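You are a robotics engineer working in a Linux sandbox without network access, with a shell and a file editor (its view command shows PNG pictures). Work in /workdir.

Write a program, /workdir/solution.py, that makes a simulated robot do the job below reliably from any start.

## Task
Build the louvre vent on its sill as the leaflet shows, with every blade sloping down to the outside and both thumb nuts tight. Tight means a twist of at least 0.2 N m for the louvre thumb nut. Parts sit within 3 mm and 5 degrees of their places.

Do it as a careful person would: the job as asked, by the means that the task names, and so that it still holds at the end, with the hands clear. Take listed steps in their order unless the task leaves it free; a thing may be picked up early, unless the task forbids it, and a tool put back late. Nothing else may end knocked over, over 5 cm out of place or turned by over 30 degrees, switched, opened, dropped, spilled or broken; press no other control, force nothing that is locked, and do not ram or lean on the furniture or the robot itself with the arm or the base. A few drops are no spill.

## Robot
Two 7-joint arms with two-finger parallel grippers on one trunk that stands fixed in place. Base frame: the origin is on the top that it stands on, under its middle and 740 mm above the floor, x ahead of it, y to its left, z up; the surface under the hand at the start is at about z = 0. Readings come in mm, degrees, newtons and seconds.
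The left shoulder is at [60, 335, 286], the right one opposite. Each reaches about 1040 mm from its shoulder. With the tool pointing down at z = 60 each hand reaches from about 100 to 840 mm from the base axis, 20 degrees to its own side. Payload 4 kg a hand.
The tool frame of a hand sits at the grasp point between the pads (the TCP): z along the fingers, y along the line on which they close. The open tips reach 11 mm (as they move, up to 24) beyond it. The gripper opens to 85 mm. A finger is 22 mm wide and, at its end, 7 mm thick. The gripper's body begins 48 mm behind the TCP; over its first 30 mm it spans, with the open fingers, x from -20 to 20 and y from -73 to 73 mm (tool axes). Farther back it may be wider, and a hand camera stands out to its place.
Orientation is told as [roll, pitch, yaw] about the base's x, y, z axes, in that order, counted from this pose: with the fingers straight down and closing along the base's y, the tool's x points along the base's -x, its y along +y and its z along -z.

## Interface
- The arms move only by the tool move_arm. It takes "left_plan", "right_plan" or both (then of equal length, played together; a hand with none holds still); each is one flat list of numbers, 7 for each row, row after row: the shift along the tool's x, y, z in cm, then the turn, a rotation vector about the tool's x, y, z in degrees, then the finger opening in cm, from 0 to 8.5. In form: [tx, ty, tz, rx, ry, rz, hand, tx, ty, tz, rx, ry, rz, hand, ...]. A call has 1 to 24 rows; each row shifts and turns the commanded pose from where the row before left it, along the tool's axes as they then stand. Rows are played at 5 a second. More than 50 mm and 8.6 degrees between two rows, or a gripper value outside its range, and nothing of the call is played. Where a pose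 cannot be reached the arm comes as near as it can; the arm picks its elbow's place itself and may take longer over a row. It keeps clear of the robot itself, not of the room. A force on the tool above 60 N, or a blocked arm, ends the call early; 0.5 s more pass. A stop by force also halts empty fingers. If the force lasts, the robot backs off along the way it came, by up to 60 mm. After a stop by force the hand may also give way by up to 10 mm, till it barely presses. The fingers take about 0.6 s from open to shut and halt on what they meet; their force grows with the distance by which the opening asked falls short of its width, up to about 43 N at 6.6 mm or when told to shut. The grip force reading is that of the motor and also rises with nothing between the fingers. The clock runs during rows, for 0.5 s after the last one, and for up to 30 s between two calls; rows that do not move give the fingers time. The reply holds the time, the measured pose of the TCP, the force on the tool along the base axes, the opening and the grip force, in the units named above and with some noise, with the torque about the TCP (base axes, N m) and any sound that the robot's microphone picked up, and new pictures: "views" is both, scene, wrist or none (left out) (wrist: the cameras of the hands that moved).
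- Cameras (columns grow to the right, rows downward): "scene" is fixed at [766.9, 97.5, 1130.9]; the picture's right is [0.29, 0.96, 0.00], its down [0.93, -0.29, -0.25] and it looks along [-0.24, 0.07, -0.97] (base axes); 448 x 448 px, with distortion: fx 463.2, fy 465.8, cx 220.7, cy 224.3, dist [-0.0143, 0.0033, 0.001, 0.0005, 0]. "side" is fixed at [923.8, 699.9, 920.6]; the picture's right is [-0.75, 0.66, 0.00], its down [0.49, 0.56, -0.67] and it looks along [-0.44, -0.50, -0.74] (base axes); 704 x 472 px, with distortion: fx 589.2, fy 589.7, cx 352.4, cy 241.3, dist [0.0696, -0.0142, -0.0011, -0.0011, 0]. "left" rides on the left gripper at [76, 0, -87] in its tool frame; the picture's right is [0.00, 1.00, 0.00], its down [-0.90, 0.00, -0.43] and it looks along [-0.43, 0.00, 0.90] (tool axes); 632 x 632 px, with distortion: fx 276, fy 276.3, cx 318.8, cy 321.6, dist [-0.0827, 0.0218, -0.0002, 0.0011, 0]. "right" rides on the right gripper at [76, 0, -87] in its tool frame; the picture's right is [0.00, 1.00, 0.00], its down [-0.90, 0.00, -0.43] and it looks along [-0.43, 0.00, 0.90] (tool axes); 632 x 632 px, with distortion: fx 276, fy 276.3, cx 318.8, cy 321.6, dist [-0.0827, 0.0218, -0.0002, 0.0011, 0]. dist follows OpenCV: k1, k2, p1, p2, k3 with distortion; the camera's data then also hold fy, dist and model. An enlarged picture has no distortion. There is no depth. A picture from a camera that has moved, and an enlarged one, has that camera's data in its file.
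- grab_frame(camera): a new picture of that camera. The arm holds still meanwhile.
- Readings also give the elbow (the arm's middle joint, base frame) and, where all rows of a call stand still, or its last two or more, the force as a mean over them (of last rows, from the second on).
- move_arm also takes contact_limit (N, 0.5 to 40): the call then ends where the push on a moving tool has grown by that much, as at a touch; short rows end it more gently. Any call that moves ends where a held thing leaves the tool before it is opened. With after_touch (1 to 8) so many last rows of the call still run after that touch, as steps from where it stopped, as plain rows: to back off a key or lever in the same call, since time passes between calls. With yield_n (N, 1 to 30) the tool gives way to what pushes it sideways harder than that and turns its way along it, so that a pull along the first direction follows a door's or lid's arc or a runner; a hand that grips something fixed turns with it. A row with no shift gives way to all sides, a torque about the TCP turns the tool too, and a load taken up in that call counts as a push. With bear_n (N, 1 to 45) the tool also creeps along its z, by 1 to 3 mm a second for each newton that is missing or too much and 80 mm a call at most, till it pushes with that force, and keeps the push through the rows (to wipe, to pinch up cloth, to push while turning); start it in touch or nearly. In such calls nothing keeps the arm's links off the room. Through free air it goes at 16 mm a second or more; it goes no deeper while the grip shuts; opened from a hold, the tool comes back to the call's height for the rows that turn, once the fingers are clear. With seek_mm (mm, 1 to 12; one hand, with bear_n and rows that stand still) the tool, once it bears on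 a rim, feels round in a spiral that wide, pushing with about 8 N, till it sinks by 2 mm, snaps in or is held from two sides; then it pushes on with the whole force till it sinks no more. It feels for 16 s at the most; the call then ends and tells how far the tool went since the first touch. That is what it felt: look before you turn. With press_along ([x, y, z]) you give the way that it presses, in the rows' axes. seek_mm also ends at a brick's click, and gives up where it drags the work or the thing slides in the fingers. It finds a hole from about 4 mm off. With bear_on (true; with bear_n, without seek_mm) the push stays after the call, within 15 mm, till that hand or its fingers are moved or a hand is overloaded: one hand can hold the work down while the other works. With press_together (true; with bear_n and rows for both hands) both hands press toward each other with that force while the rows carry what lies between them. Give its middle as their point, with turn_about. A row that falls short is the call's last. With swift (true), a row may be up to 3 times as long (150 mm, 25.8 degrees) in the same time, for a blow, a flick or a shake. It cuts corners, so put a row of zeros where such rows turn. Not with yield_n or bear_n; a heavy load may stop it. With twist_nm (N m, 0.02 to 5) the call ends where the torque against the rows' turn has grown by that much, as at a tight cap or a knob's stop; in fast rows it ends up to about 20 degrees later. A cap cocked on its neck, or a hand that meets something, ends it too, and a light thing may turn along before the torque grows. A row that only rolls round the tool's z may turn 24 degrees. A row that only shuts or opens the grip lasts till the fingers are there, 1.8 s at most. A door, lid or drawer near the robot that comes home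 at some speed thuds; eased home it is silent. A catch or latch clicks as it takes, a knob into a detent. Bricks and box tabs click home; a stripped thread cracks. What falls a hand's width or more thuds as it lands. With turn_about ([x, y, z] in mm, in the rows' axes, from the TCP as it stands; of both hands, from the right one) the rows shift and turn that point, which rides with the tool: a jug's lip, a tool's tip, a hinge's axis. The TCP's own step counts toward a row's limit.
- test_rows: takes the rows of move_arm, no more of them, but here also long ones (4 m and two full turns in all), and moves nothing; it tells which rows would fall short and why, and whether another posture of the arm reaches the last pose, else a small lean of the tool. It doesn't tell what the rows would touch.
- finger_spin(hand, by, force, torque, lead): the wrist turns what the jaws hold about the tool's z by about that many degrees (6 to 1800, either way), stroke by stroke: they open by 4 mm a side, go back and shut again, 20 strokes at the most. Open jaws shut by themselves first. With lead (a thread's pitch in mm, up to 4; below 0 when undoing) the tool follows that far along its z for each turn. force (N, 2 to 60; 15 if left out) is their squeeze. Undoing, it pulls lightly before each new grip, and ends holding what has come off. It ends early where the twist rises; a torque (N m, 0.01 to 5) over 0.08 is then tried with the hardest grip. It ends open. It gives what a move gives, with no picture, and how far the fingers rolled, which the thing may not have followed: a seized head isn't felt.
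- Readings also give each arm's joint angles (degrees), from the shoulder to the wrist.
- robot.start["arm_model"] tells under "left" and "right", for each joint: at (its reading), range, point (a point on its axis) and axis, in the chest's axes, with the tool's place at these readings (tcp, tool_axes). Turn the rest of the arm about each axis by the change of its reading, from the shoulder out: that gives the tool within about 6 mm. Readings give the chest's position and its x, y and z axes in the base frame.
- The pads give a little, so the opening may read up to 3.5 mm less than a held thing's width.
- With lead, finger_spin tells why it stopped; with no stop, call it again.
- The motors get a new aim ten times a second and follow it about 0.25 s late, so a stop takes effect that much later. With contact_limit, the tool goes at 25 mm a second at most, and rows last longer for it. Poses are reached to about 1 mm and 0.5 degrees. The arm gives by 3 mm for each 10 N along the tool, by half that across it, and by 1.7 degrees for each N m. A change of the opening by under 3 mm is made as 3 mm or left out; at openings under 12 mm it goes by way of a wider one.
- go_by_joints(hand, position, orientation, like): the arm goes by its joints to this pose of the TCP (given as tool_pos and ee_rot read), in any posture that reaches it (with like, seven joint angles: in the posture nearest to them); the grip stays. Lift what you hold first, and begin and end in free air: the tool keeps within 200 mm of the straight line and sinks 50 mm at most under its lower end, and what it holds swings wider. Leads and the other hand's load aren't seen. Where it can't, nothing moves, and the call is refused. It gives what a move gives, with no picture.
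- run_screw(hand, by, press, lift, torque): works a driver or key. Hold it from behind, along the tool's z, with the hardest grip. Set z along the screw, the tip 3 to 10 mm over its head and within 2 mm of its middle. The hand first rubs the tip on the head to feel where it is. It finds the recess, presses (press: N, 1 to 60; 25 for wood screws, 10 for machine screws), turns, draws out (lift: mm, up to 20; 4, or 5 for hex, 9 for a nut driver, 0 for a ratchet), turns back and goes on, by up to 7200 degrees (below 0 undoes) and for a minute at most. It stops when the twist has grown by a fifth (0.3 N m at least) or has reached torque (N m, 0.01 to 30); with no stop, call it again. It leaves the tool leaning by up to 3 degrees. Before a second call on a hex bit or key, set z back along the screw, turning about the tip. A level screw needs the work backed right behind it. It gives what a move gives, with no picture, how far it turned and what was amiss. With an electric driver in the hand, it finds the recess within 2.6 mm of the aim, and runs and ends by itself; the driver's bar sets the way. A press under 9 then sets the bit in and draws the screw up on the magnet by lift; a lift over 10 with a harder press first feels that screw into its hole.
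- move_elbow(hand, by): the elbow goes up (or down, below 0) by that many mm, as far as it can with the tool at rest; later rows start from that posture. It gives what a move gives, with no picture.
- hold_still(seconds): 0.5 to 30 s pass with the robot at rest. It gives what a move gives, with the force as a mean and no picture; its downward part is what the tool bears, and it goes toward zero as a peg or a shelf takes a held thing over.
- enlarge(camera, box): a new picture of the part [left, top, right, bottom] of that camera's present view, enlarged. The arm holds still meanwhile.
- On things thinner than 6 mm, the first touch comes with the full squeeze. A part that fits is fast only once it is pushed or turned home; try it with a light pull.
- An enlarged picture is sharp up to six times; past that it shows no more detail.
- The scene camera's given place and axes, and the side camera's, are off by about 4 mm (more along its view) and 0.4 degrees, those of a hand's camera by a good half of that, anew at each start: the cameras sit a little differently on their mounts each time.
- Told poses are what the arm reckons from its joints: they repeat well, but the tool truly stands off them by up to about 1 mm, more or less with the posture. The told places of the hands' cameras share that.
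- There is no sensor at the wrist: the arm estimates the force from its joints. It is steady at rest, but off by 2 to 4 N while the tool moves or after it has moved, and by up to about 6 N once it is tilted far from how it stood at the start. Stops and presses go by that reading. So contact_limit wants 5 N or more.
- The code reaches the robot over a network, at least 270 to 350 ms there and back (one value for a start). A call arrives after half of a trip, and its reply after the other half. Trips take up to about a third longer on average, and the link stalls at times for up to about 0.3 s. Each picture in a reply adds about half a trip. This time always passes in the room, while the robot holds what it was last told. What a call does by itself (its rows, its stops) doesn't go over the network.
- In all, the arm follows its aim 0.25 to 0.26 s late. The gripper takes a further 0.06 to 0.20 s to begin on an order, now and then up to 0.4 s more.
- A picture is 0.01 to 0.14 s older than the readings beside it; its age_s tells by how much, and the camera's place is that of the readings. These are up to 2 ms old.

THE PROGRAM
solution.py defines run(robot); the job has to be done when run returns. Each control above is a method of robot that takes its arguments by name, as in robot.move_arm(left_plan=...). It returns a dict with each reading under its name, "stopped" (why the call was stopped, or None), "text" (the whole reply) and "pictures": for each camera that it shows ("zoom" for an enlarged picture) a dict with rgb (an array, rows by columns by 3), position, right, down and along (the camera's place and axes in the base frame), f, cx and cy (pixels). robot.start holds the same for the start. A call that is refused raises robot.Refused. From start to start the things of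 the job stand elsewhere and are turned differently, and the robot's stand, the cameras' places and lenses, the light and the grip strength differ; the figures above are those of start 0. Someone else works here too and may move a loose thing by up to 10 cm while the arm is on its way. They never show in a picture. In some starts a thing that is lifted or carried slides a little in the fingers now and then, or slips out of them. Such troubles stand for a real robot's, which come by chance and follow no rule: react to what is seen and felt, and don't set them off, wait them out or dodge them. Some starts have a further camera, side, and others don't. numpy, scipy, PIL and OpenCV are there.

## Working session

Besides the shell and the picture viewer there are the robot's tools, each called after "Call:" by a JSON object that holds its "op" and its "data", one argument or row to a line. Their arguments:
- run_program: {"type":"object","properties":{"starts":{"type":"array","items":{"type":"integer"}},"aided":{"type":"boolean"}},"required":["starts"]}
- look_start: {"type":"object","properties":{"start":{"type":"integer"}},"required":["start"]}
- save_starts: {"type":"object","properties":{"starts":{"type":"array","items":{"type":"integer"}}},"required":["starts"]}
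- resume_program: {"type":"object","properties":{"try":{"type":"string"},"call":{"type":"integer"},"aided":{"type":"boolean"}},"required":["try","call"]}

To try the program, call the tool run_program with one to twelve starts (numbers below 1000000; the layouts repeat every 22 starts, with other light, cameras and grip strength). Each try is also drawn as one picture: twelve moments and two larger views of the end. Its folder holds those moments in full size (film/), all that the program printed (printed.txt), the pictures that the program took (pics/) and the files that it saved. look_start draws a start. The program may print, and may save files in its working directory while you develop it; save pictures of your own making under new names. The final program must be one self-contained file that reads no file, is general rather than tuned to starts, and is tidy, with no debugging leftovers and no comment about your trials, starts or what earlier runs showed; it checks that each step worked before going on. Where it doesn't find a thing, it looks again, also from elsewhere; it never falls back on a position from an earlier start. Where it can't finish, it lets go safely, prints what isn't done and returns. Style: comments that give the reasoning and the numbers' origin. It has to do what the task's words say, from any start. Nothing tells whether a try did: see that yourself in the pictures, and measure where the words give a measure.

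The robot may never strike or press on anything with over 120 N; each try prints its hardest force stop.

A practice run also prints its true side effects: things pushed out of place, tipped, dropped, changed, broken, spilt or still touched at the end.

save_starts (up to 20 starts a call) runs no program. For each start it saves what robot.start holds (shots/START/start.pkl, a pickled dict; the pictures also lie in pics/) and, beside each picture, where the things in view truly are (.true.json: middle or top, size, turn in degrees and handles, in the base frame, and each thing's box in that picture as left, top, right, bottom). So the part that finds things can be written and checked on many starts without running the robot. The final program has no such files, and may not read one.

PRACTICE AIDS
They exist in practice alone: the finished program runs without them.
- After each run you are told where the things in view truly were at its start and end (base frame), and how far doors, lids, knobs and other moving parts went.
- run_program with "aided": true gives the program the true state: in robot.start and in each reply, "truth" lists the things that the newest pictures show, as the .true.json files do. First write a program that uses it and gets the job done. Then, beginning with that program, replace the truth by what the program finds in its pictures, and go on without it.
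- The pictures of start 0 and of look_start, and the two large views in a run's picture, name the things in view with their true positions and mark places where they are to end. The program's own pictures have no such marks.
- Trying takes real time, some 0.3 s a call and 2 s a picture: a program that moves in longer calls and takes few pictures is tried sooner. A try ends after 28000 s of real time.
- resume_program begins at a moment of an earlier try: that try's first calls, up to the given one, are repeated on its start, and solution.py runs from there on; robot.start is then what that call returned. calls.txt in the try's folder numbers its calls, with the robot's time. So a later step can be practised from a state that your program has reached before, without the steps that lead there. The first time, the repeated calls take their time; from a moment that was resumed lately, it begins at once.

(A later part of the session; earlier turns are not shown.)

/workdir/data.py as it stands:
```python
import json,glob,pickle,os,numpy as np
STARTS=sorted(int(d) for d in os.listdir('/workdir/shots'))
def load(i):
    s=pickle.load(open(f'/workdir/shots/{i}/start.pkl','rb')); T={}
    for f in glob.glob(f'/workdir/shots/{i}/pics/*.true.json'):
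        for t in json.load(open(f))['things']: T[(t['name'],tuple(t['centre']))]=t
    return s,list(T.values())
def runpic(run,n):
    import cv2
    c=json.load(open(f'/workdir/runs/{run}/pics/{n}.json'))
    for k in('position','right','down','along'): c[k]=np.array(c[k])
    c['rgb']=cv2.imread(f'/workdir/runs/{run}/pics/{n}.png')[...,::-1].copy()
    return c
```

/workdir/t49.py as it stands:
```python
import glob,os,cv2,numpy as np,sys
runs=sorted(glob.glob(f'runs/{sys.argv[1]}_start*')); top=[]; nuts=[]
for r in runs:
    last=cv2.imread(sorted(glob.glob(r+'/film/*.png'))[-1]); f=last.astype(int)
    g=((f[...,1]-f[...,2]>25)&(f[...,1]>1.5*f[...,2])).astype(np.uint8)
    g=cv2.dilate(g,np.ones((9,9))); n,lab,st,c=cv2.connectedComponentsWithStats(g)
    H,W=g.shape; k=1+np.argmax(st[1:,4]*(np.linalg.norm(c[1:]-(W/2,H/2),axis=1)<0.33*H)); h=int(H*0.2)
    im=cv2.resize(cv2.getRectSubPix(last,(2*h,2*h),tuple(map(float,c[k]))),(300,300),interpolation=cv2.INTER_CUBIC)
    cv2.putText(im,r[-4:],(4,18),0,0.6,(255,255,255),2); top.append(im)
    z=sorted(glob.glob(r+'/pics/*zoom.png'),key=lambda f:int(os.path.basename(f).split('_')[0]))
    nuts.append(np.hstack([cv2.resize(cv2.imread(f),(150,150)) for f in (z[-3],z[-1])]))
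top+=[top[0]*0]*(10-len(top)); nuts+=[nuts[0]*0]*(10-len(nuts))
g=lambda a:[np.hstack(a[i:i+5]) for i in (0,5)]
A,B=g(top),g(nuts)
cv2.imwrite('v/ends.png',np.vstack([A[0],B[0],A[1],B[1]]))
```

Call:
{"op": "run_program", "data": {
  "starts": [1130,1131,1132,1133,1134,1135,1136,1137,1138,1139]
}}

```text
start 1130: the program ran to its end; ended at 2003 s after 532 calls; force stops 0; side effects: none; picture: runs/038_start1130/film.png
truly, at the start (base frame, mm): blade holder middle [619.0, -121.0, 20.0], turned 124.0 degrees; blade holder middle [334.0, 118.0, 20.0], turned 140.0 degrees; louvre blade middle [467.0, 53.0, 31.0], turned 140.0 degrees; blade holder middle [656.0, -168.0, 20.0], turned 113.0 degrees; blade holder middle [318.0, 193.0, 20.0], turned 129.0 degrees; louvre blade middle [444.0, 26.0, 31.0], turned 140.0 degrees; blade holder middle [550.0, -179.0, 20.0], turned 142.0 degrees; blade holder middle [222.0, 26.0, 20.0], turned 138.0 degrees; louvre blade middle [422.0, 0.0, 31.0], turned 140.0 degrees; blade holder middle [530.0, -266.0, 20.0], turned 170.0 degrees; blade holder middle [224.0, 120.0, 20.0], turned 152.0 degrees; louvre blade middle [399.0, -27.0, 31.0], turned 140.0 degrees; louvre head middle [123.0, 157.0, 6.0], turned -127.0 degrees; jamb channel middle [361.0, -324.0, 80.0], turned 134.0 degrees; jamb channel middle [136.0, -100.0, 80.0], turned -48.0 degrees; louvre thumb nut middle [703.0, -232.0, 8.0], turned 105.0 degrees
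truly, at the end (base frame, mm): blade holder middle [414.0, -203.0, 120.0], turned 135.0 degrees; blade holder middle [264.0, -51.0, 160.0], turned 135.0 degrees; louvre blade middle [338.0, -127.0, 161.0], turned 135.0 degrees; blade holder middle [414.0, -203.0, 40.0], turned 135.0 degrees; blade holder middle [264.0, -51.0, 120.0], turned 135.0 degrees; louvre blade middle [338.0, -127.0, 121.0], turned 135.0 degrees; blade holder middle [414.0, -203.0, 80.0], turned 135.0 degrees; blade holder middle [264.0, -51.0, 80.0], turned 135.0 degrees; louvre blade middle [339.0, -127.0, 81.0], turned 135.0 degrees; blade holder middle [414.0, -203.0, 160.0], turned 135.0 degrees; blade holder middle [264.0, -51.0, 40.0], turned 135.0 degrees; louvre blade middle [338.0, -127.0, 41.0], turned 135.0 degrees; louvre head middle [339.0, -128.0, 179.0], turned -46.0 degrees; jamb channel middle [415.0, -204.0, 100.0], turned 135.0 degrees; jamb channel middle [263.0, -49.0, 100.0], turned -45.0 degrees; louvre thumb nut middle [260.0, -47.0, 193.0], turned -168.0 degrees
channel: it has slid in the fingers
channel: it has slid in the fingers
setback: the channel did not get to its place
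setback: it slipped out of the right hand
The louvre vent is built and both nuts are tight.

start 1131: the program ran to its end; ended at 1859 s after 483 calls; force stops 0; side effects: none; picture: runs/038_start1131/film.png
truly, at the start (base frame, mm): blade holder middle [577.0, -55.0, 20.0], turned 111.0 degrees; blade holder middle [344.0, 140.0, 20.0], turned 130.0 degrees; louvre blade middle [460.0, 59.0, 31.0], turned 142.0 degrees; blade holder middle [623.0, -134.0, 20.0], turned 102.0 degrees; blade holder middle [289.0, 178.0, 20.0], turned 118.0 degrees; louvre blade middle [439.0, 32.0, 31.0], turned 142.0 degrees; blade holder middle [472.0, -271.0, 20.0], turned 158.0 degrees; blade holder middle [184.0, 72.0, 20.0], turned 128.0 degrees; louvre blade middle [417.0, 4.0, 31.0], turned 142.0 degrees; blade holder middle [535.0, -110.0, 20.0], turned 143.0 degrees; blade holder middle [229.0, 139.0, 20.0], turned 159.0 degrees; louvre blade middle [396.0, -23.0, 31.0], turned 142.0 degrees; louvre head middle [170.0, 201.0, 6.0], turned -144.0 degrees; jamb channel middle [563.0, -309.0, 80.0], turned 170.0 degrees; jamb channel middle [115.0, -77.0, 80.0], turned -77.0 degrees; louvre thumb nut middle [703.0, -221.0, 8.0], turned 163.0 degrees
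truly, at the end (base frame, mm): blade holder middle [414.0, -202.0, 120.0], turned 135.0 degrees; blade holder middle [264.0, -51.0, 40.0], turned 135.0 degrees; louvre blade middle [339.0, -128.0, 161.0], turned -45.0 degrees; blade holder middle [414.0, -202.0, 40.0], turned 135.0 degrees; blade holder middle [264.0, -51.0, 80.0], turned 135.0 degrees; louvre blade middle [339.0, -128.0, 121.0], turned -45.0 degrees; blade holder middle [414.0, -202.0, 160.0], turned 135.0 degrees; blade holder middle [264.0, -52.0, 160.0], turned 135.0 degrees; louvre blade middle [339.0, -128.0, 81.0], turned -45.0 degrees; blade holder middle [414.0, -202.0, 80.0], turned 135.0 degrees; blade holder middle [264.0, -52.0, 120.0], turned 135.0 degrees; louvre blade middle [339.0, -127.0, 41.0], turned -45.0 degrees; louvre head middle [339.0, -127.0, 179.0], turned -45.0 degrees; jamb channel middle [415.0, -204.0, 100.0], turned 135.0 degrees; jamb channel middle [263.0, -50.0, 100.0], turned -45.0 degrees; louvre thumb nut middle [260.0, -48.0, 193.0], turned 161.0 degrees
The louvre vent is built and both nuts are tight.

start 1132: the program ran to its end; ended at 1959 s after 525 calls; force stops 0; side effects: none; picture: runs/038_start1132/film.png
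truly, at the start (base frame, mm): blade holder middle [615.0, -109.0, 20.0], turned 150.0 degrees; blade holder middle [363.0, 177.0, 20.0], turned 141.0 degrees; louvre blade middle [469.0, 14.0, 31.0], turned 145.0 degrees; blade holder middle [665.0, -194.0, 20.0], turned 138.0 degrees; blade holder middle [301.0, 197.0, 20.0], turned 133.0 degrees; louvre blade middle [449.0, -15.0, 31.0], turned 145.0 degrees; blade holder middle [495.0, -259.0, 20.0], turned 132.0 degrees; blade holder middle [321.0, 84.0, 20.0], turned 139.0 degrees; louvre blade middle [429.0, -44.0, 31.0], turned 145.0 degrees; blade holder middle [564.0, -168.0, 20.0], turned 142.0 degrees; blade holder middle [263.0, 145.0, 20.0], turned 121.0 degrees; louvre blade middle [409.0, -72.0, 31.0], turned 145.0 degrees; louvre head middle [159.0, 223.0, 6.0], turned -138.0 degrees; jamb channel middle [529.0, -322.0, 80.0], turned 161.0 degrees; jamb channel middle [193.0, 60.0, 80.0], turned -10.0 degrees; louvre thumb nut middle [707.0, -247.0, 8.0], turned 115.0 degrees
truly, at the end (base frame, mm): blade holder middle [414.0, -203.0, 120.0], turned 135.0 degrees; blade holder middle [265.0, -52.0, 40.0], turned 135.0 degrees; louvre blade middle [339.0, -128.0, 161.0], turned -45.0 degrees; blade holder middle [414.0, -203.0, 40.0], turned 135.0 degrees; blade holder middle [264.0, -52.0, 120.0], turned 135.0 degrees; louvre blade middle [339.0, -128.0, 121.0], turned 135.0 degrees; blade holder middle [414.0, -203.0, 160.0], turned 135.0 degrees; blade holder middle [264.0, -52.0, 80.0], turned 135.0 degrees; louvre blade middle [339.0, -127.0, 81.0], turned 135.0 degrees; blade holder middle [414.0, -203.0, 80.0], turned 135.0 degrees; blade holder middle [264.0, -52.0, 160.0], turned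 135.0 degrees; louvre blade middle [339.0, -127.0, 41.0], turned 135.0 degrees; louvre head middle [339.0, -128.0, 179.0], turned -45.0 degrees; jamb channel middle [415.0, -204.0, 100.0], turned 135.0 degrees; jamb channel middle [263.0, -50.0, 100.0], turned -45.0 degrees; louvre thumb nut middle [261.0, -48.0, 193.0], turned -172.0 degrees
blade: it has slid in the fingers
blade: it has slid in the fingers
setback: the blade did not get to its place
The louvre vent is built and both nuts are tight.

start 1133: the program ran to its end; ended at 1835 s after 481 calls; force stops 0; side effects: none; picture: runs/038_start1133/film.png
truly, at the start (base frame, mm): blade holder middle [448.0, 41.0, 20.0], turned 123.0 degrees; blade holder middle [551.0, 320.0, 20.0], turned 106.0 degrees; louvre blade middle [567.0, 174.0, 31.0], turned 82.0 degrees; blade holder middle [542.0, 21.0, 20.0], turned 77.0 degrees; blade holder middle [574.0, 420.0, 20.0], turned 69.0 degrees; louvre blade middle [532.0, 179.0, 31.0], turned 82.0 degrees; blade holder middle [471.0, -34.0, 20.0], turned 85.0 degrees; blade holder middle [478.0, 375.0, 20.0], turned 94.0 degrees; louvre blade middle [497.0, 184.0, 31.0], turned 82.0 degrees; blade holder middle [409.0, -98.0, 20.0], turned 114.0 degrees; blade holder middle [392.0, 386.0, 20.0], turned 109.0 degrees; louvre blade middle [463.0, 189.0, 31.0], turned 82.0 degrees; louvre head middle [371.0, 570.0, 6.0], turned 157.0 degrees; jamb channel middle [352.0, -35.0, 80.0], turned 120.0 degrees; jamb channel middle [224.0, 332.0, 80.0], turned -71.0 degrees; louvre thumb nut middle [525.0, -138.0, 8.0], turned 95.0 degrees
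truly, at the end (base frame, mm): blade holder middle [351.0, 65.0, 160.0], turned 90.0 degrees; blade holder middle [350.0, 277.0, 160.0], turned 90.0 degrees; louvre blade middle [350.0, 171.0, 161.0], turned -90.0 degrees; blade holder middle [351.0, 65.0, 40.0], turned 90.0 degrees; blade holder middle [350.0, 277.0, 120.0], turned 90.0 degrees; louvre blade middle [350.0, 170.0, 121.0], turned 90.0 degrees; blade holder middle [351.0, 64.0, 80.0], turned 90.0 degrees; blade holder middle [350.0, 277.0, 80.0], turned 90.0 degrees; louvre blade middle [350.0, 170.0, 81.0], turned 90.0 degrees; blade holder middle [351.0, 64.0, 120.0], turned 90.0 degrees; blade holder middle [350.0, 277.0, 40.0], turned 90.0 degrees; louvre blade middle [350.0, 171.0, 41.0], turned -90.0 degrees; louvre head middle [351.0, 171.0, 179.0], turned -90.0 degrees; jamb channel middle [350.0, 279.0, 100.0], turned -90.0 degrees; jamb channel middle [351.0, 63.0, 100.0], turned 90.0 degrees; louvre thumb nut middle [350.0, 59.0, 193.0], turned 166.0 degrees
The louvre vent is built and both nuts are tight.

start 1134: the program ran to its end; ended at 2125 s after 543 calls; force stops 0; side effects: none; picture: runs/038_start1134/film.png
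truly, at the start (base frame, mm): blade holder middle [532.0, -23.0, 20.0], turned 126.0 degrees; blade holder middle [576.0, 374.0, 20.0], turned 103.0 degrees; louvre blade middle [566.0, 195.0, 31.0], turned 93.0 degrees; blade holder middle [566.0, -90.0, 20.0], turned 96.0 degrees; blade holder middle [527.0, 452.0, 20.0], turned 94.0 degrees; louvre blade middle [531.0, 193.0, 31.0], turned 93.0 degrees; blade holder middle [343.0, -14.0, 20.0], turned 112.0 degrees; blade holder middle [467.0, 346.0, 20.0], turned 94.0 degrees; louvre blade middle [496.0, 191.0, 31.0], turned 93.0 degrees; blade holder middle [438.0, -18.0, 20.0], turned 124.0 degrees; blade holder middle [418.0, 472.0, 20.0], turned 81.0 degrees; louvre blade middle [461.0, 190.0, 31.0], turned 93.0 degrees; louvre head middle [363.0, 578.0, 6.0], turned 174.0 degrees; jamb channel middle [367.0, -95.0, 80.0], turned 76.0 degrees; jamb channel middle [314.0, 431.0, 80.0], turned -95.0 degrees; louvre thumb nut middle [544.0, -176.0, 8.0], turned 82.0 degrees
truly, at the end (base frame, mm): blade holder middle [350.0, 63.0, 80.0], turned 90.0 degrees; blade holder middle [350.0, 276.0, 40.0], turned 90.0 degrees; louvre blade middle [349.0, 170.0, 161.0], turned -90.0 degrees; blade holder middle [350.0, 63.0, 40.0], turned 90.0 degrees; blade holder middle [350.0, 276.0, 80.0], turned 90.0 degrees; louvre blade middle [349.0, 169.0, 121.0], turned -90.0 degrees; blade holder middle [350.0, 64.0, 160.0], turned 90.0 degrees; blade holder middle [350.0, 276.0, 120.0], turned 90.0 degrees; louvre blade middle [349.0, 170.0, 81.0], turned 90.0 degrees; blade holder middle [350.0, 63.0, 120.0], turned 90.0 degrees; blade holder middle [350.0, 276.0, 160.0], turned 90.0 degrees; louvre blade middle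 [349.0, 170.0, 41.0], turned -90.0 degrees; louvre head middle [350.0, 170.0, 179.0], turned 90.0 degrees; jamb channel middle [349.0, 278.0, 100.0], turned -90.0 degrees; jamb channel middle [350.0, 62.0, 100.0], turned 90.0 degrees; louvre thumb nut middle [350.0, 58.0, 193.0], turned 151.0 degrees
grey holder: it has slid in the fingers
grey holder: it has slid in the fingers
setback: the grey holder did not get to its place
setback: it slipped out of the left hand
The louvre vent is built and both nuts are tight.

start 1135: the program ran to its end; ended at 1936 s after 493 calls; force stops 0; side effects: none; picture: runs/038_start1135/film.png
truly, at the start (base frame, mm): blade holder middle [628.0, -129.0, 20.0], turned 128.0 degrees; blade holder middle [418.0, 105.0, 20.0], turned 114.0 degrees; louvre blade middle [505.0, -19.0, 31.0], turned 117.0 degrees; blade holder middle [677.0, -171.0, 20.0], turned 135.0 degrees; blade holder middle [305.0, 182.0, 20.0], turned 151.0 degrees; louvre blade middle [474.0, -35.0, 31.0], turned 117.0 degrees; blade holder middle [521.0, -297.0, 20.0], turned 168.0 degrees; blade holder middle [190.0, 36.0, 20.0], turned 111.0 degrees; louvre blade middle [443.0, -50.0, 31.0], turned 117.0 degrees; blade holder middle [573.0, -172.0, 20.0], turned 112.0 degrees; blade holder middle [282.0, 59.0, 20.0], turned 102.0 degrees; louvre blade middle [411.0, -66.0, 31.0], turned 117.0 degrees; louvre head middle [154.0, 212.0, 6.0], turned -141.0 degrees; jamb channel middle [511.0, -380.0, 80.0], turned 144.0 degrees; jamb channel middle [161.0, -40.0, 80.0], turned -73.0 degrees; louvre thumb nut middle [732.0, -298.0, 8.0], turned 99.0 degrees
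truly, at the end (base frame, mm): blade holder middle [415.0, -202.0, 120.0], turned 135.0 degrees; blade holder middle [265.0, -52.0, 80.0], turned 135.0 degrees; louvre blade middle [340.0, -127.0, 161.0], turned -45.0 degrees; blade holder middle [414.0, -202.0, 40.0], turned 135.0 degrees; blade holder middle [265.0, -52.0, 40.0], turned 135.0 degrees; louvre blade middle [340.0, -127.0, 121.0], turned -45.0 degrees; blade holder middle [415.0, -202.0, 160.0], turned 135.0 degrees; blade holder middle [265.0, -52.0, 120.0], turned 135.0 degrees; louvre blade middle [339.0, -127.0, 81.0], turned -45.0 degrees; blade holder middle [415.0, -202.0, 80.0], turned 135.0 degrees; blade holder middle [265.0, -52.0, 160.0], turned 135.0 degrees; louvre blade middle [339.0, -127.0, 41.0], turned -45.0 degrees; louvre head middle [340.0, -128.0, 179.0], turned -45.0 degrees; jamb channel middle [264.0, -50.0, 100.0], turned -45.0 degrees; jamb channel middle [416.0, -204.0, 100.0], turned 135.0 degrees; louvre thumb nut middle [419.0, -206.0, 193.0], turned 124.0 degrees
setback: a black holder is not where it was
The louvre vent is built and both nuts are tight.

start 1136: the program ran to its end; ended at 2194 s after 546 calls; force stops 0; side effects: none; picture: runs/038_start1136/film.png
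truly, at the start (base frame, mm): blade holder middle [589.0, -79.0, 20.0], turned 128.0 degrees; blade holder middle [367.0, 143.0, 20.0], turned 152.0 degrees; louvre blade middle [459.0, 24.0, 31.0], turned 127.0 degrees; blade holder middle [651.0, -170.0, 20.0], turned 158.0 degrees; blade holder middle [330.0, 193.0, 20.0], turned 95.0 degrees; louvre blade middle [431.0, 3.0, 31.0], turned 127.0 degrees; blade holder middle [487.0, -219.0, 20.0], turned 167.0 degrees; blade holder middle [165.0, 111.0, 20.0], turned 113.0 degrees; louvre blade middle [403.0, -18.0, 31.0], turned 127.0 degrees; blade holder middle [537.0, -117.0, 20.0], turned 111.0 degrees; blade holder middle [267.0, 122.0, 20.0], turned 123.0 degrees; louvre blade middle [375.0, -39.0, 31.0], turned 127.0 degrees; louvre head middle [79.0, 177.0, 6.0], turned -133.0 degrees; jamb channel middle [493.0, -306.0, 80.0], turned 174.0 degrees; jamb channel middle [140.0, 41.0, 80.0], turned -30.0 degrees; louvre thumb nut middle [715.0, -257.0, 8.0], turned 138.0 degrees
truly, at the end (base frame, mm): blade holder middle [379.0, -166.0, 120.0], turned 135.0 degrees; blade holder middle [229.0, -16.0, 40.0], turned 135.0 degrees; louvre blade middle [304.0, -91.0, 161.0], turned -45.0 degrees; blade holder middle [379.0, -166.0, 40.0], turned 135.0 degrees; blade holder middle [229.0, -16.0, 120.0], turned 135.0 degrees; louvre blade middle [304.0, -91.0, 121.0], turned -45.0 degrees; blade holder middle [379.0, -166.0, 160.0], turned 135.0 degrees; blade holder middle [229.0, -16.0, 160.0], turned 135.0 degrees; louvre blade middle [304.0, -91.0, 81.0], turned -45.0 degrees; blade holder middle [379.0, -166.0, 80.0], turned 135.0 degrees; blade holder middle [229.0, -16.0, 80.0], turned 135.0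 degrees; louvre blade middle [303.0, -91.0, 41.0], turned -45.0 degrees; louvre head middle [304.0, -90.0, 179.0], turned -45.0 degrees; jamb channel middle [380.0, -167.0, 100.0], turned 135.0 degrees; jamb channel middle [228.0, -14.0, 100.0], turned -45.0 degrees; louvre thumb nut middle [383.0, -171.0, 193.0], turned 40.0 degrees
setback: a grey holder is not where it was
The louvre vent is built and both nuts are tight.

start 1137: the program ran to its end; ended at 1880 s after 479 calls; force stops 0; side effects: none; picture: runs/038_start1137/film.png
truly, at the start (base frame, mm): blade holder middle [601.0, -147.0, 20.0], turned 132.0 degrees; blade holder middle [398.0, 140.0, 20.0], turned 131.0 degrees; louvre blade middle [496.0, -6.0, 31.0], turned 134.0 degrees; blade holder middle [679.0, -203.0, 20.0], turned 122.0 degrees; blade holder middle [328.0, 191.0, 20.0], turned 121.0 degrees; louvre blade middle [471.0, -30.0, 31.0], turned 134.0 degrees; blade holder middle [519.0, -195.0, 20.0], turned 117.0 degrees; blade holder middle [181.0, 7.0, 20.0], turned 137.0 degrees; louvre blade middle [446.0, -54.0, 31.0], turned 134.0 degrees; blade holder middle [555.0, -269.0, 20.0], turned 137.0 degrees; blade holder middle [230.0, 87.0, 20.0], turned 119.0 degrees; louvre blade middle [421.0, -79.0, 31.0], turned 134.0 degrees; louvre head middle [92.0, 197.0, 6.0], turned -149.0 degrees; jamb channel middle [475.0, -331.0, 80.0], turned 102.0 degrees; jamb channel middle [127.0, 72.0, 80.0], turned -49.0 degrees; louvre thumb nut middle [734.0, -306.0, 8.0], turned 137.0 degrees
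truly, at the end (base frame, mm): blade holder middle [415.0, -202.0, 80.0], turned 135.0 degrees; blade holder middle [264.0, -52.0, 80.0], turned 135.0 degrees; louvre blade middle [339.0, -127.0, 161.0], turned 135.0 degrees; blade holder middle [415.0, -202.0, 40.0], turned 135.0 degrees; blade holder middle [264.0, -52.0, 40.0], turned 135.0 degrees; louvre blade middle [339.0, -127.0, 121.0], turned 135.0 degrees; blade holder middle [415.0, -202.0, 160.0], turned 135.0 degrees; blade holder middle [264.0, -52.0, 160.0], turned 135.0 degrees; louvre blade middle [339.0, -128.0, 81.0], turned 135.0 degrees; blade holder middle [415.0, -202.0, 120.0], turned 135.0 degrees; blade holder middle [264.0, -52.0, 120.0], turned 135.0 degrees; louvre blade middle [339.0, -127.0, 41.0], turned 135.0 degrees; louvre head middle [339.0, -127.0, 179.0], turned -45.0 degrees; jamb channel middle [416.0, -203.0, 100.0], turned 135.0 degrees; jamb channel middle [263.0, -51.0, 100.0], turned -45.0 degrees; louvre thumb nut middle [418.0, -206.0, 193.0], turned 166.0 degrees
The louvre vent is built and both nuts are tight.

start 1138: the program ran to its end; ended at 1843 s after 478 calls; force stops 0; side effects: none; picture: runs/038_start1138/film.png
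truly, at the start (base frame, mm): blade holder middle [649.0, -111.0, 20.0], turned 131.0 degrees; blade holder middle [356.0, 107.0, 20.0], turned 154.0 degrees; louvre blade middle [481.0, 15.0, 31.0], turned 122.0 degrees; blade holder middle [656.0, -191.0, 20.0], turned 165.0 degrees; blade holder middle [274.0, 177.0, 20.0], turned 138.0 degrees; louvre blade middle [452.0, -3.0, 31.0], turned 122.0 degrees; blade holder middle [538.0, -135.0, 20.0], turned 104.0 degrees; blade holder middle [302.0, 56.0, 20.0], turned 138.0 degrees; louvre blade middle [422.0, -22.0, 31.0], turned 122.0 degrees; blade holder middle [619.0, -299.0, 20.0], turned 158.0 degrees; blade holder middle [207.0, 104.0, 20.0], turned 103.0 degrees; louvre blade middle [393.0, -41.0, 31.0], turned 122.0 degrees; louvre head middle [100.0, 175.0, 6.0], turned -149.0 degrees; jamb channel middle [539.0, -315.0, 80.0], turned 125.0 degrees; jamb channel middle [133.0, 2.0, 80.0], turned -36.0 degrees; louvre thumb nut middle [702.0, -243.0, 8.0], turned 113.0 degrees
truly, at the end (base frame, mm): blade holder middle [414.0, -203.0, 40.0], turned 135.0 degrees; blade holder middle [264.0, -52.0, 120.0], turned 135.0 degrees; louvre blade middle [339.0, -127.0, 161.0], turned 135.0 degrees; blade holder middle [414.0, -202.0, 80.0], turned 135.0 degrees; blade holder middle [264.0, -52.0, 40.0], turned 135.0 degrees; louvre blade middle [339.0, -127.0, 121.0], turned 135.0 degrees; blade holder middle [414.0, -202.0, 120.0], turned 135.0 degrees; blade holder middle [264.0, -52.0, 80.0], turned 135.0 degrees; louvre blade middle [340.0, -128.0, 81.0], turned 135.0 degrees; blade holder middle [414.0, -202.0, 160.0], turned 135.0 degrees; blade holder middle [264.0, -52.0, 160.0], turned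 135.0 degrees; louvre blade middle [339.0, -127.0, 41.0], turned 135.0 degrees; louvre head middle [339.0, -127.0, 179.0], turned -45.0 degrees; jamb channel middle [263.0, -50.0, 100.0], turned -45.0 degrees; jamb channel middle [415.0, -204.0, 100.0], turned 135.0 degrees; louvre thumb nut middle [418.0, -207.0, 193.0], turned 135.0 degrees
black holder: it does not go on
The louvre vent is built and both nuts are tight.

start 1139: the program ran to its end; ended at 2134 s after 528 calls; force stops 0; side effects: none; picture: runs/038_start1139/film.png
truly, at the start (base frame, mm): blade holder middle [500.0, -139.0, 20.0], turned 159.0 degrees; blade holder middle [360.0, 131.0, 20.0], turned 136.0 degrees; louvre blade middle [480.0, 55.0, 31.0], turned 140.0 degrees; blade holder middle [555.0, -96.0, 20.0], turned 111.0 degrees; blade holder middle [332.0, 189.0, 20.0], turned 136.0 degrees; louvre blade middle [457.0, 28.0, 31.0], turned 140.0 degrees; blade holder middle [527.0, -273.0, 20.0], turned 114.0 degrees; blade holder middle [207.0, 38.0, 20.0], turned 101.0 degrees; louvre blade middle [435.0, 1.0, 31.0], turned 140.0 degrees; blade holder middle [618.0, -135.0, 20.0], turned 117.0 degrees; blade holder middle [244.0, 109.0, 20.0], turned 106.0 degrees; louvre blade middle [412.0, -25.0, 31.0], turned 140.0 degrees; louvre head middle [130.0, 214.0, 6.0], turned -128.0 degrees; jamb channel middle [408.0, -317.0, 80.0], turned 173.0 degrees; jamb channel middle [115.0, -104.0, 80.0], turned -48.0 degrees; louvre thumb nut middle [735.0, -300.0, 8.0], turned 127.0 degrees
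truly, at the end (base frame, mm): blade holder middle [415.0, -203.0, 160.0], turned 135.0 degrees; blade holder middle [265.0, -52.0, 40.0], turned 135.0 degrees; louvre blade middle [340.0, -128.0, 161.0], turned -45.0 degrees; blade holder middle [415.0, -203.0, 120.0], turned 135.0 degrees; blade holder middle [265.0, -52.0, 80.0], turned 135.0 degrees; louvre blade middle [340.0, -127.0, 121.0], turned -45.0 degrees; blade holder middle [415.0, -203.0, 40.0], turned 135.0 degrees; blade holder middle [265.0, -52.0, 160.0], turned 135.0 degrees; louvre blade middle [340.0, -128.0, 81.0], turned -45.0 degrees; blade holder middle [415.0, -203.0, 80.0], turned 135.0 degrees; blade holder middle [265.0, -52.0, 120.0], turned 135.0 degrees; louvre blade middle [340.0, -128.0, 41.0], turned -45.0 degrees; louvre head middle [340.0, -127.0, 179.0], turned -45.0 degrees; jamb channel middle [416.0, -204.0, 100.0], turned 135.0 degrees; jamb channel middle [264.0, -51.0, 100.0], turned -45.0 degrees; louvre thumb nut middle [419.0, -207.0, 193.0], turned 149.0 degrees
setback: a black holder is not where it was
setback: it slipped out of the left hand
The louvre vent is built and both nuts are tight.
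```

```bash
cd /workdir; cmp solution.py final_0610.py && cmp solution.py runs/038_start1139/solution.py && echo "solution.py is the tested file"; grep -n -E "note\(|debug\(|DEV|truth|open\(|pickle" solution.py; python3 t49.py 038; cat t47.py; echo ----; cat t48.py
```

```text
solution.py is the tested file
import glob,os,cv2,json,numpy as np,sys,pickle
from data import runpic
import solution as S
fixed=pickle.load(open('fixed.pkl','rb')); fixed[6]['sill']=S.shift(228,88)@S.turn(S.Z,45)
runs=sorted(glob.glob(f'runs/{sys.argv[1]}_start*')); out=[]
for r in runs:
    n=int(r.split('start')[1]); T=fixed[n%22]['sill']
    names=sorted((os.path.basename(f)[:-4] for f in glob.glob(r+'/pics/*.png') if 'zoom' not in f),key=lambda f:int(f.split('_')[0]))[-14:]
    best=None
    pts=S.carry(T,S.block((-140,140),(-60,30),(0,200)))
    for nm in names:
        p=S.Picture(runpic(os.path.basename(r),nm)); e=S.carry(S.inverse(T),p.eye); uv=p.project(pts)
        sc=-e[1]-3*np.mean(np.maximum(np.abs(uv-316)-316,0))-1.0*np.maximum(uv[:,1].max()-480,0)
        if best is None or sc>best[0]: best=(sc,p,uv,nm,e)
    sc,p,uv,nm,e=best
    c=(uv.min(0)+uv.max(0))/2; h=int(min(np.ptp(uv,axis=0).max()/2+5,250))
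    im=cv2.resize(cv2.getRectSubPix(p.rgb[...,::-1].copy(),(2*h,2*h),(float(c[0]),float(c[1]))),(370,370),interpolation=cv2.INTER_CUBIC)
    cv2.putText(im,f'{n} {nm} y{e[1]:.0f}',(4,18),0,0.55,(255,255,255),2); out.append(im)
out+=[out[0]*0]*(-len(out)%4)
cv2.imwrite('v/ends.png',np.vstack([np.hstack(out[i:i+4]) for i in range(0,len(out),4)]))
----
import glob,os,cv2,json,numpy as np,sys,pickle
from data import runpic
import solution as S
fixed=pickle.load(open('fixed.pkl','rb')); fixed[6]['sill']=S.shift(228,88)@S.turn(S.Z,45)
runs=sorted(glob.glob(f'runs/{sys.argv[1]}_start*')); out=[]
for r in runs:
    n=int(r.split('start')[1]); T=fixed[n%22]['sill']; run=os.path.basename(r)
    xs,zs=np.meshgrid(np.arange(-70,70,0.38),np.arange(32,-12,-0.38))
    P=S.carry(T,np.dstack([xs,np.full(xs.shape,-34.),zs])); c=S.carry(T,[0,-34,8]); cand=[]
    for f in glob.glob(r+'/pics/*.json'):
        j=json.load(open(f))
        if 'position' not in j: continue
        e=np.array(j['position']); d=c-e; R=np.array([j['right'],j['down'],j['along']]); l=R@d
        if l[2]<50: continue
        u,v=l[:2]/l[2]*j['f']+[j['cx'],j['cy']]
        if not(60<u<570 and 30<v<400): continue
        cand.append((j['f']/np.linalg.norm(d)*(S.unit(d)@T[:3,1]),os.path.basename(f)[:-5]))
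    row=[]
    for sc,nm in sorted(cand)[::-1][:4]:
        p=S.Picture(runpic(run,nm)); im=cv2.remap(p.rgb[...,::-1].copy(),p.project(P).astype(np.float32),None,cv2.INTER_CUBIC)
        cv2.putText(im,f'{n} {nm}',(4,14),0,0.45,(255,255,255),1); row.append(im)
    out.append(np.hstack(row))
cv2.imwrite('v/ends.png',np.vstack(out))
```

View /workdir/v/ends.png

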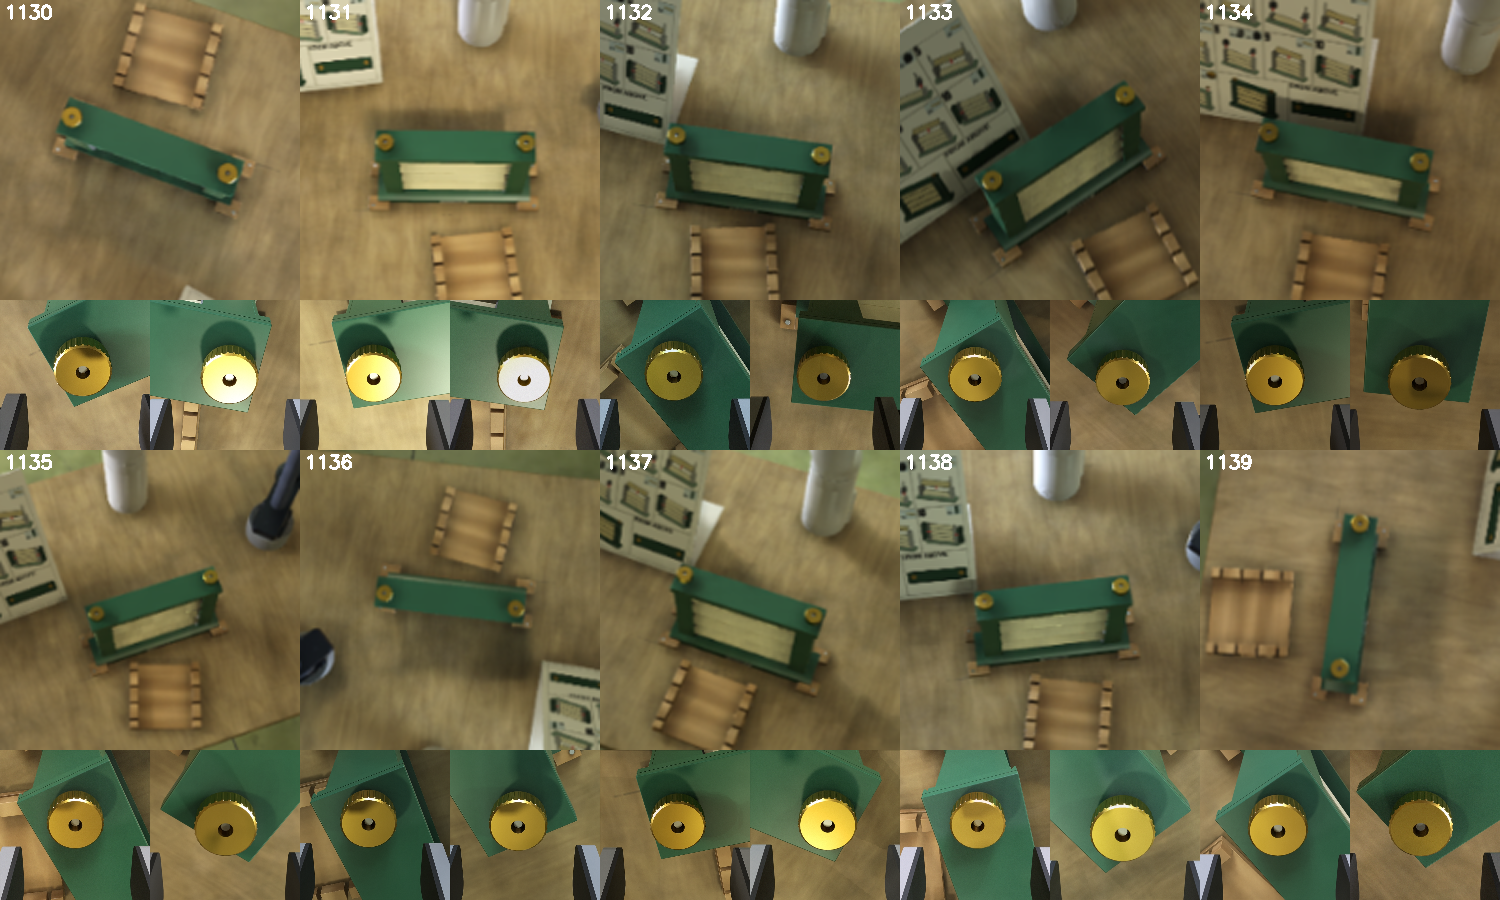

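```bash
cd /workdir && cmp solution.py final_0610.py && echo same && python3 -m py_compile solution.py && echo compiles && grep -nE "open\(|pickle|imwrite|imread|truth|np\.load|np\.save" solution.py | head; echo ---; cat t47.py; echo ---; cat t48.py; echo ---; python3 t47.py 038
```

```text
same
compiles
---
import glob,os,cv2,json,numpy as np,sys,pickle
from data import runpic
import solution as S
fixed=pickle.load(open('fixed.pkl','rb')); fixed[6]['sill']=S.shift(228,88)@S.turn(S.Z,45)
runs=sorted(glob.glob(f'runs/{sys.argv[1]}_start*')); out=[]
for r in runs:
    n=int(r.split('start')[1]); T=fixed[n%22]['sill']
    names=sorted((os.path.basename(f)[:-4] for f in glob.glob(r+'/pics/*.png') if 'zoom' not in f),key=lambda f:int(f.split('_')[0]))[-14:]
    best=None
    pts=S.carry(T,S.block((-140,140),(-60,30),(0,200)))
    for nm in names:
        p=S.Picture(runpic(os.path.basename(r),nm)); e=S.carry(S.inverse(T),p.eye); uv=p.project(pts)
        sc=-e[1]-3*np.mean(np.maximum(np.abs(uv-316)-316,0))-1.0*np.maximum(uv[:,1].max()-480,0)
        if best is None or sc>best[0]: best=(sc,p,uv,nm,e)
    sc,p,uv,nm,e=best
    c=(uv.min(0)+uv.max(0))/2; h=int(min(np.ptp(uv,axis=0).max()/2+5,250))
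    im=cv2.resize(cv2.getRectSubPix(p.rgb[...,::-1].copy(),(2*h,2*h),(float(c[0]),float(c[1]))),(370,370),interpolation=cv2.INTER_CUBIC)
    cv2.putText(im,f'{n} {nm} y{e[1]:.0f}',(4,18),0,0.55,(255,255,255),2); out.append(im)
out+=[out[0]*0]*(-len(out)%4)
cv2.imwrite('v/ends.png',np.vstack([np.hstack(out[i:i+4]) for i in range(0,len(out),4)]))
---
import glob,os,cv2,json,numpy as np,sys,pickle
from data import runpic
import solution as S
fixed=pickle.load(open('fixed.pkl','rb')); fixed[6]['sill']=S.shift(228,88)@S.turn(S.Z,45)
runs=sorted(glob.glob(f'runs/{sys.argv[1]}_start*')); out=[]
for r in runs:
    n=int(r.split('start')[1]); T=fixed[n%22]['sill']; run=os.path.basename(r)
    xs,zs=np.meshgrid(np.arange(-70,70,0.38),np.arange(32,-12,-0.38))
    P=S.carry(T,np.dstack([xs,np.full(xs.shape,-34.),zs])); c=S.carry(T,[0,-34,8]); cand=[]
    for f in glob.glob(r+'/pics/*.json'):
        j=json.load(open(f))
        if 'position' not in j: continue
        e=np.array(j['position']); d=c-e; R=np.array([j['right'],j['down'],j['along']]); l=R@d
        if l[2]<50: continue
        u,v=l[:2]/l[2]*j['f']+[j['cx'],j['cy']]
        if not(60<u<570 and 30<v<400): continue
        cand.append((j['f']/np.linalg.norm(d)*(S.unit(d)@T[:3,1]),os.path.basename(f)[:-5]))
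    row=[]
    for sc,nm in sorted(cand)[::-1][:4]:
        p=S.Picture(runpic(run,nm)); im=cv2.remap(p.rgb[...,::-1].copy(),p.project(P).astype(np.float32),None,cv2.INTER_CUBIC)
        cv2.putText(im,f'{n} {nm}',(4,14),0,0.45,(255,255,255),1); row.append(im)
    out.append(np.hstack(row))
cv2.imwrite('v/ends.png',np.vstack(out))
---
```

View /workdir/v/ends.png

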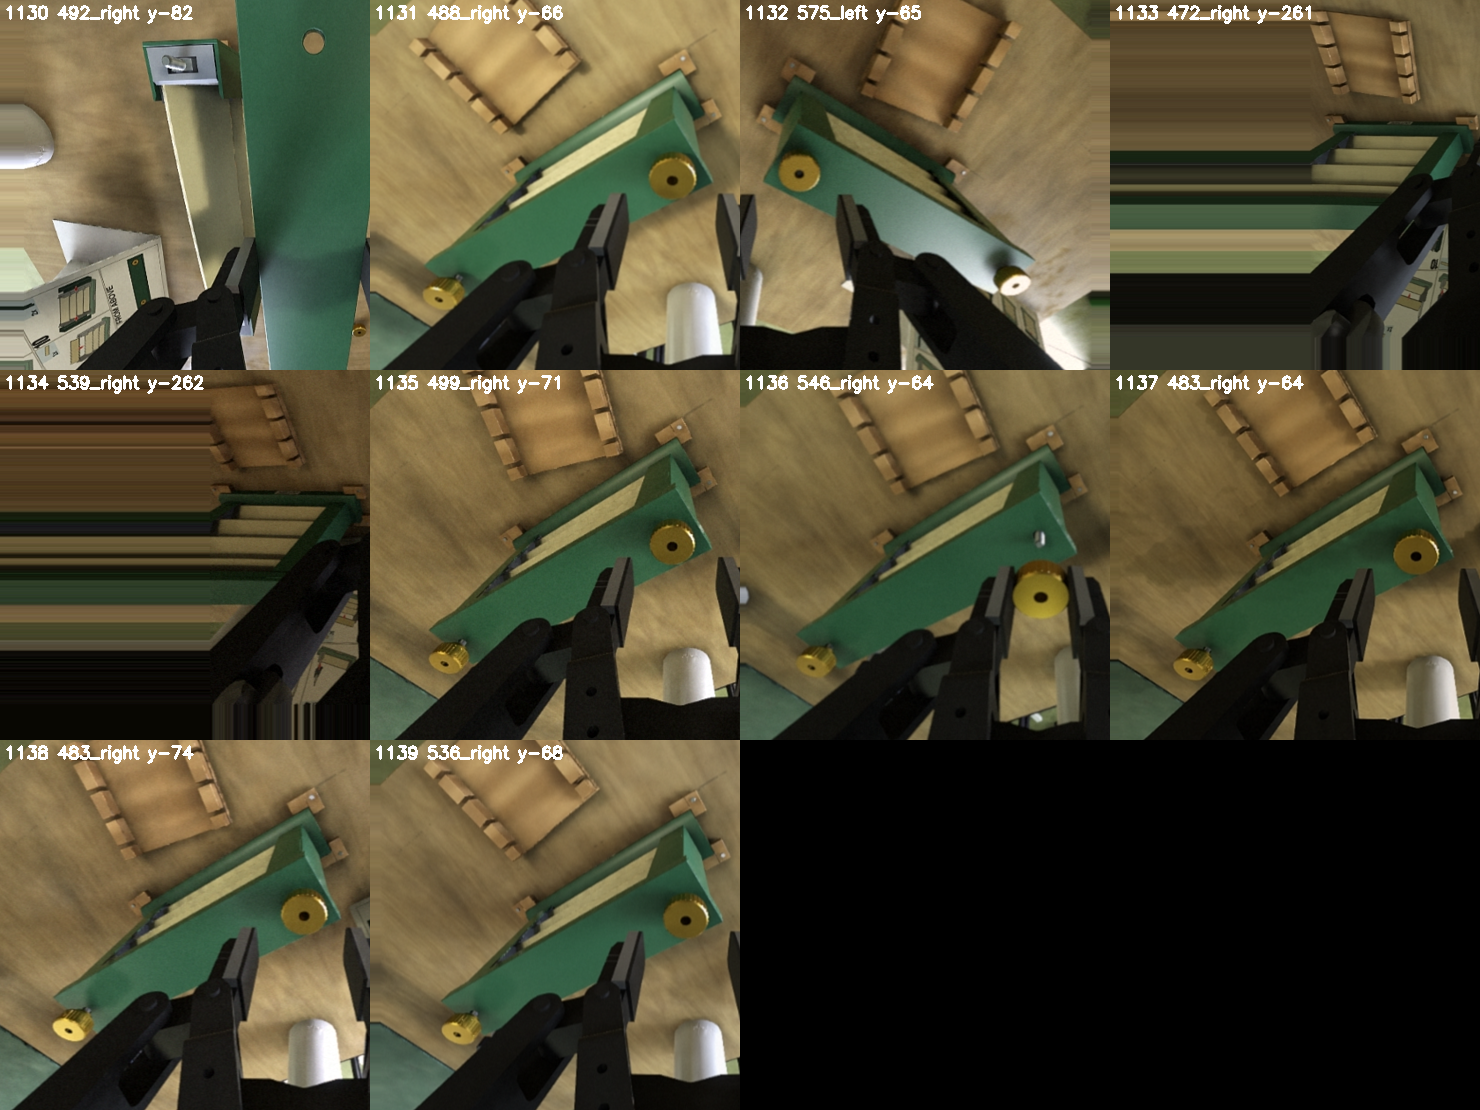

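```bash
cd /workdir && for d in runs/038_start*; do echo "== $d"; grep -iE "N m|tight|done" $d/printed.txt | tail -5; done
```

```text
== runs/038_start1130
The louvre vent is built and both nuts are tight.
== runs/038_start1131
The louvre vent is built and both nuts are tight.
== runs/038_start1132
The louvre vent is built and both nuts are tight.
== runs/038_start1133
The louvre vent is built and both nuts are tight.
== runs/038_start1134
The louvre vent is built and both nuts are tight.
== runs/038_start1135
The louvre vent is built and both nuts are tight.
== runs/038_start1136
The louvre vent is built and both nuts are tight.
== runs/038_start1137
The louvre vent is built and both nuts are tight.
== runs/038_start1138
The louvre vent is built and both nuts are tight.
== runs/038_start1139
The louvre vent is built and both nuts are tight.
```

```bash
cd /workdir && python3 t48.py 038 && cp v/ends.png v/labels038.png && cmp solution.py final_0610.py && echo same
```

```text
same
```

View /workdir/v/labels038.png

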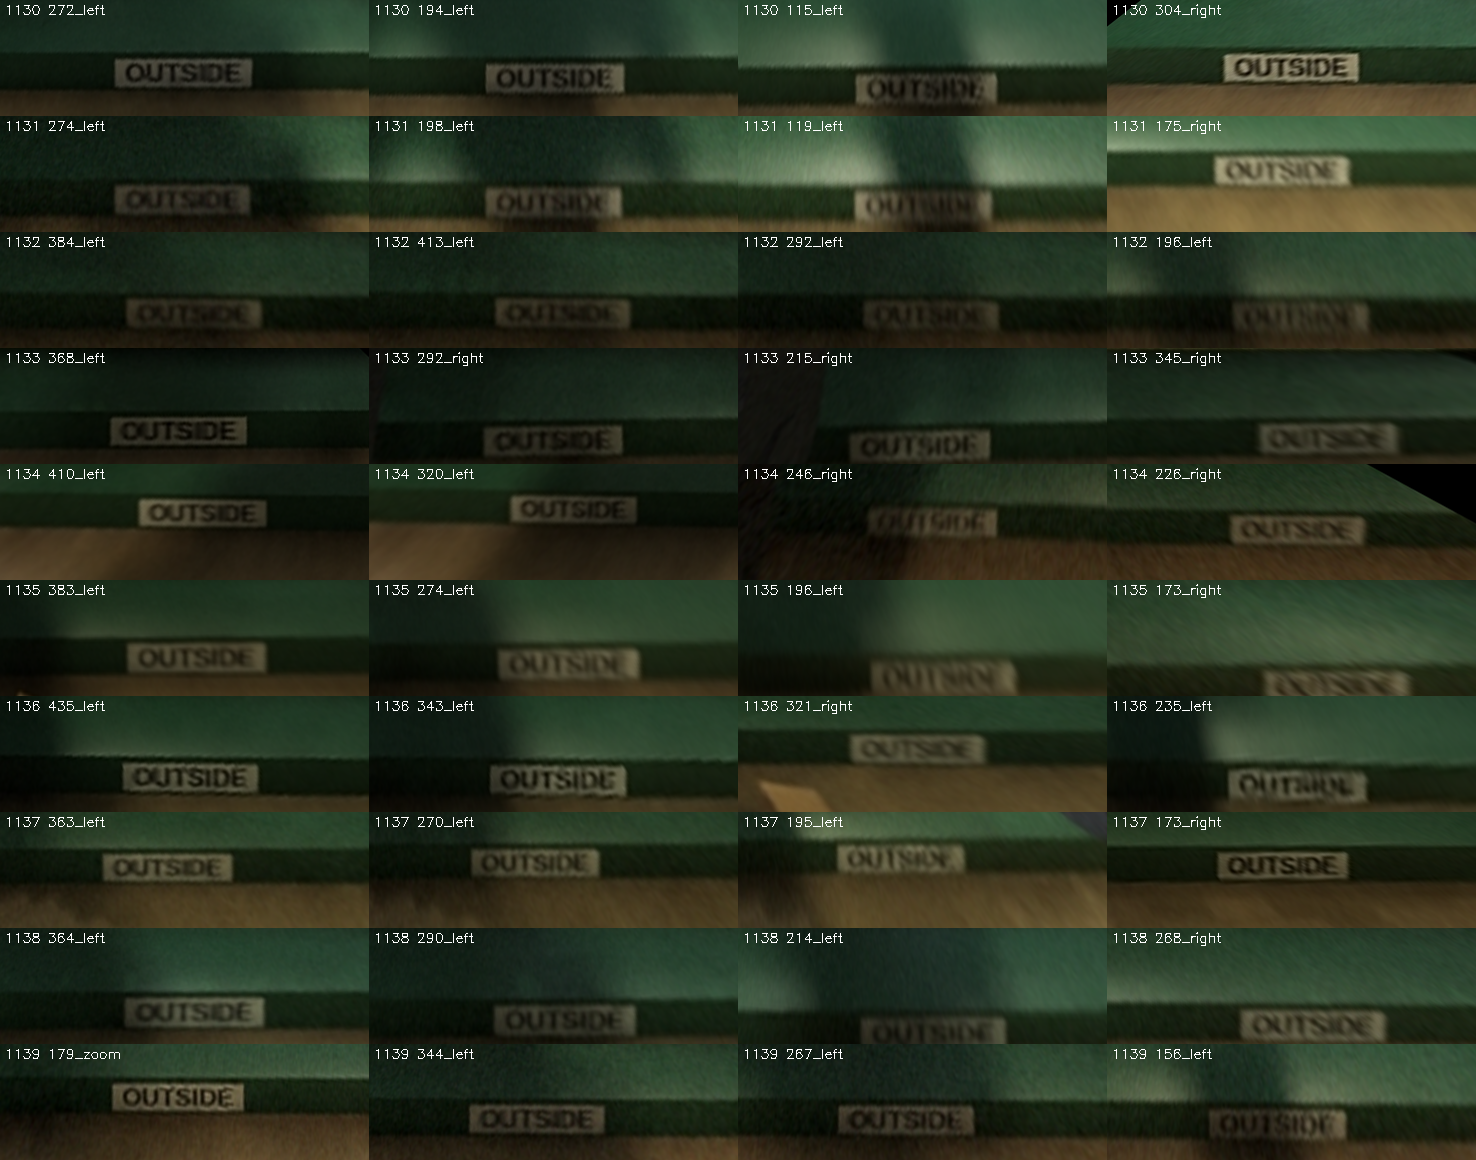

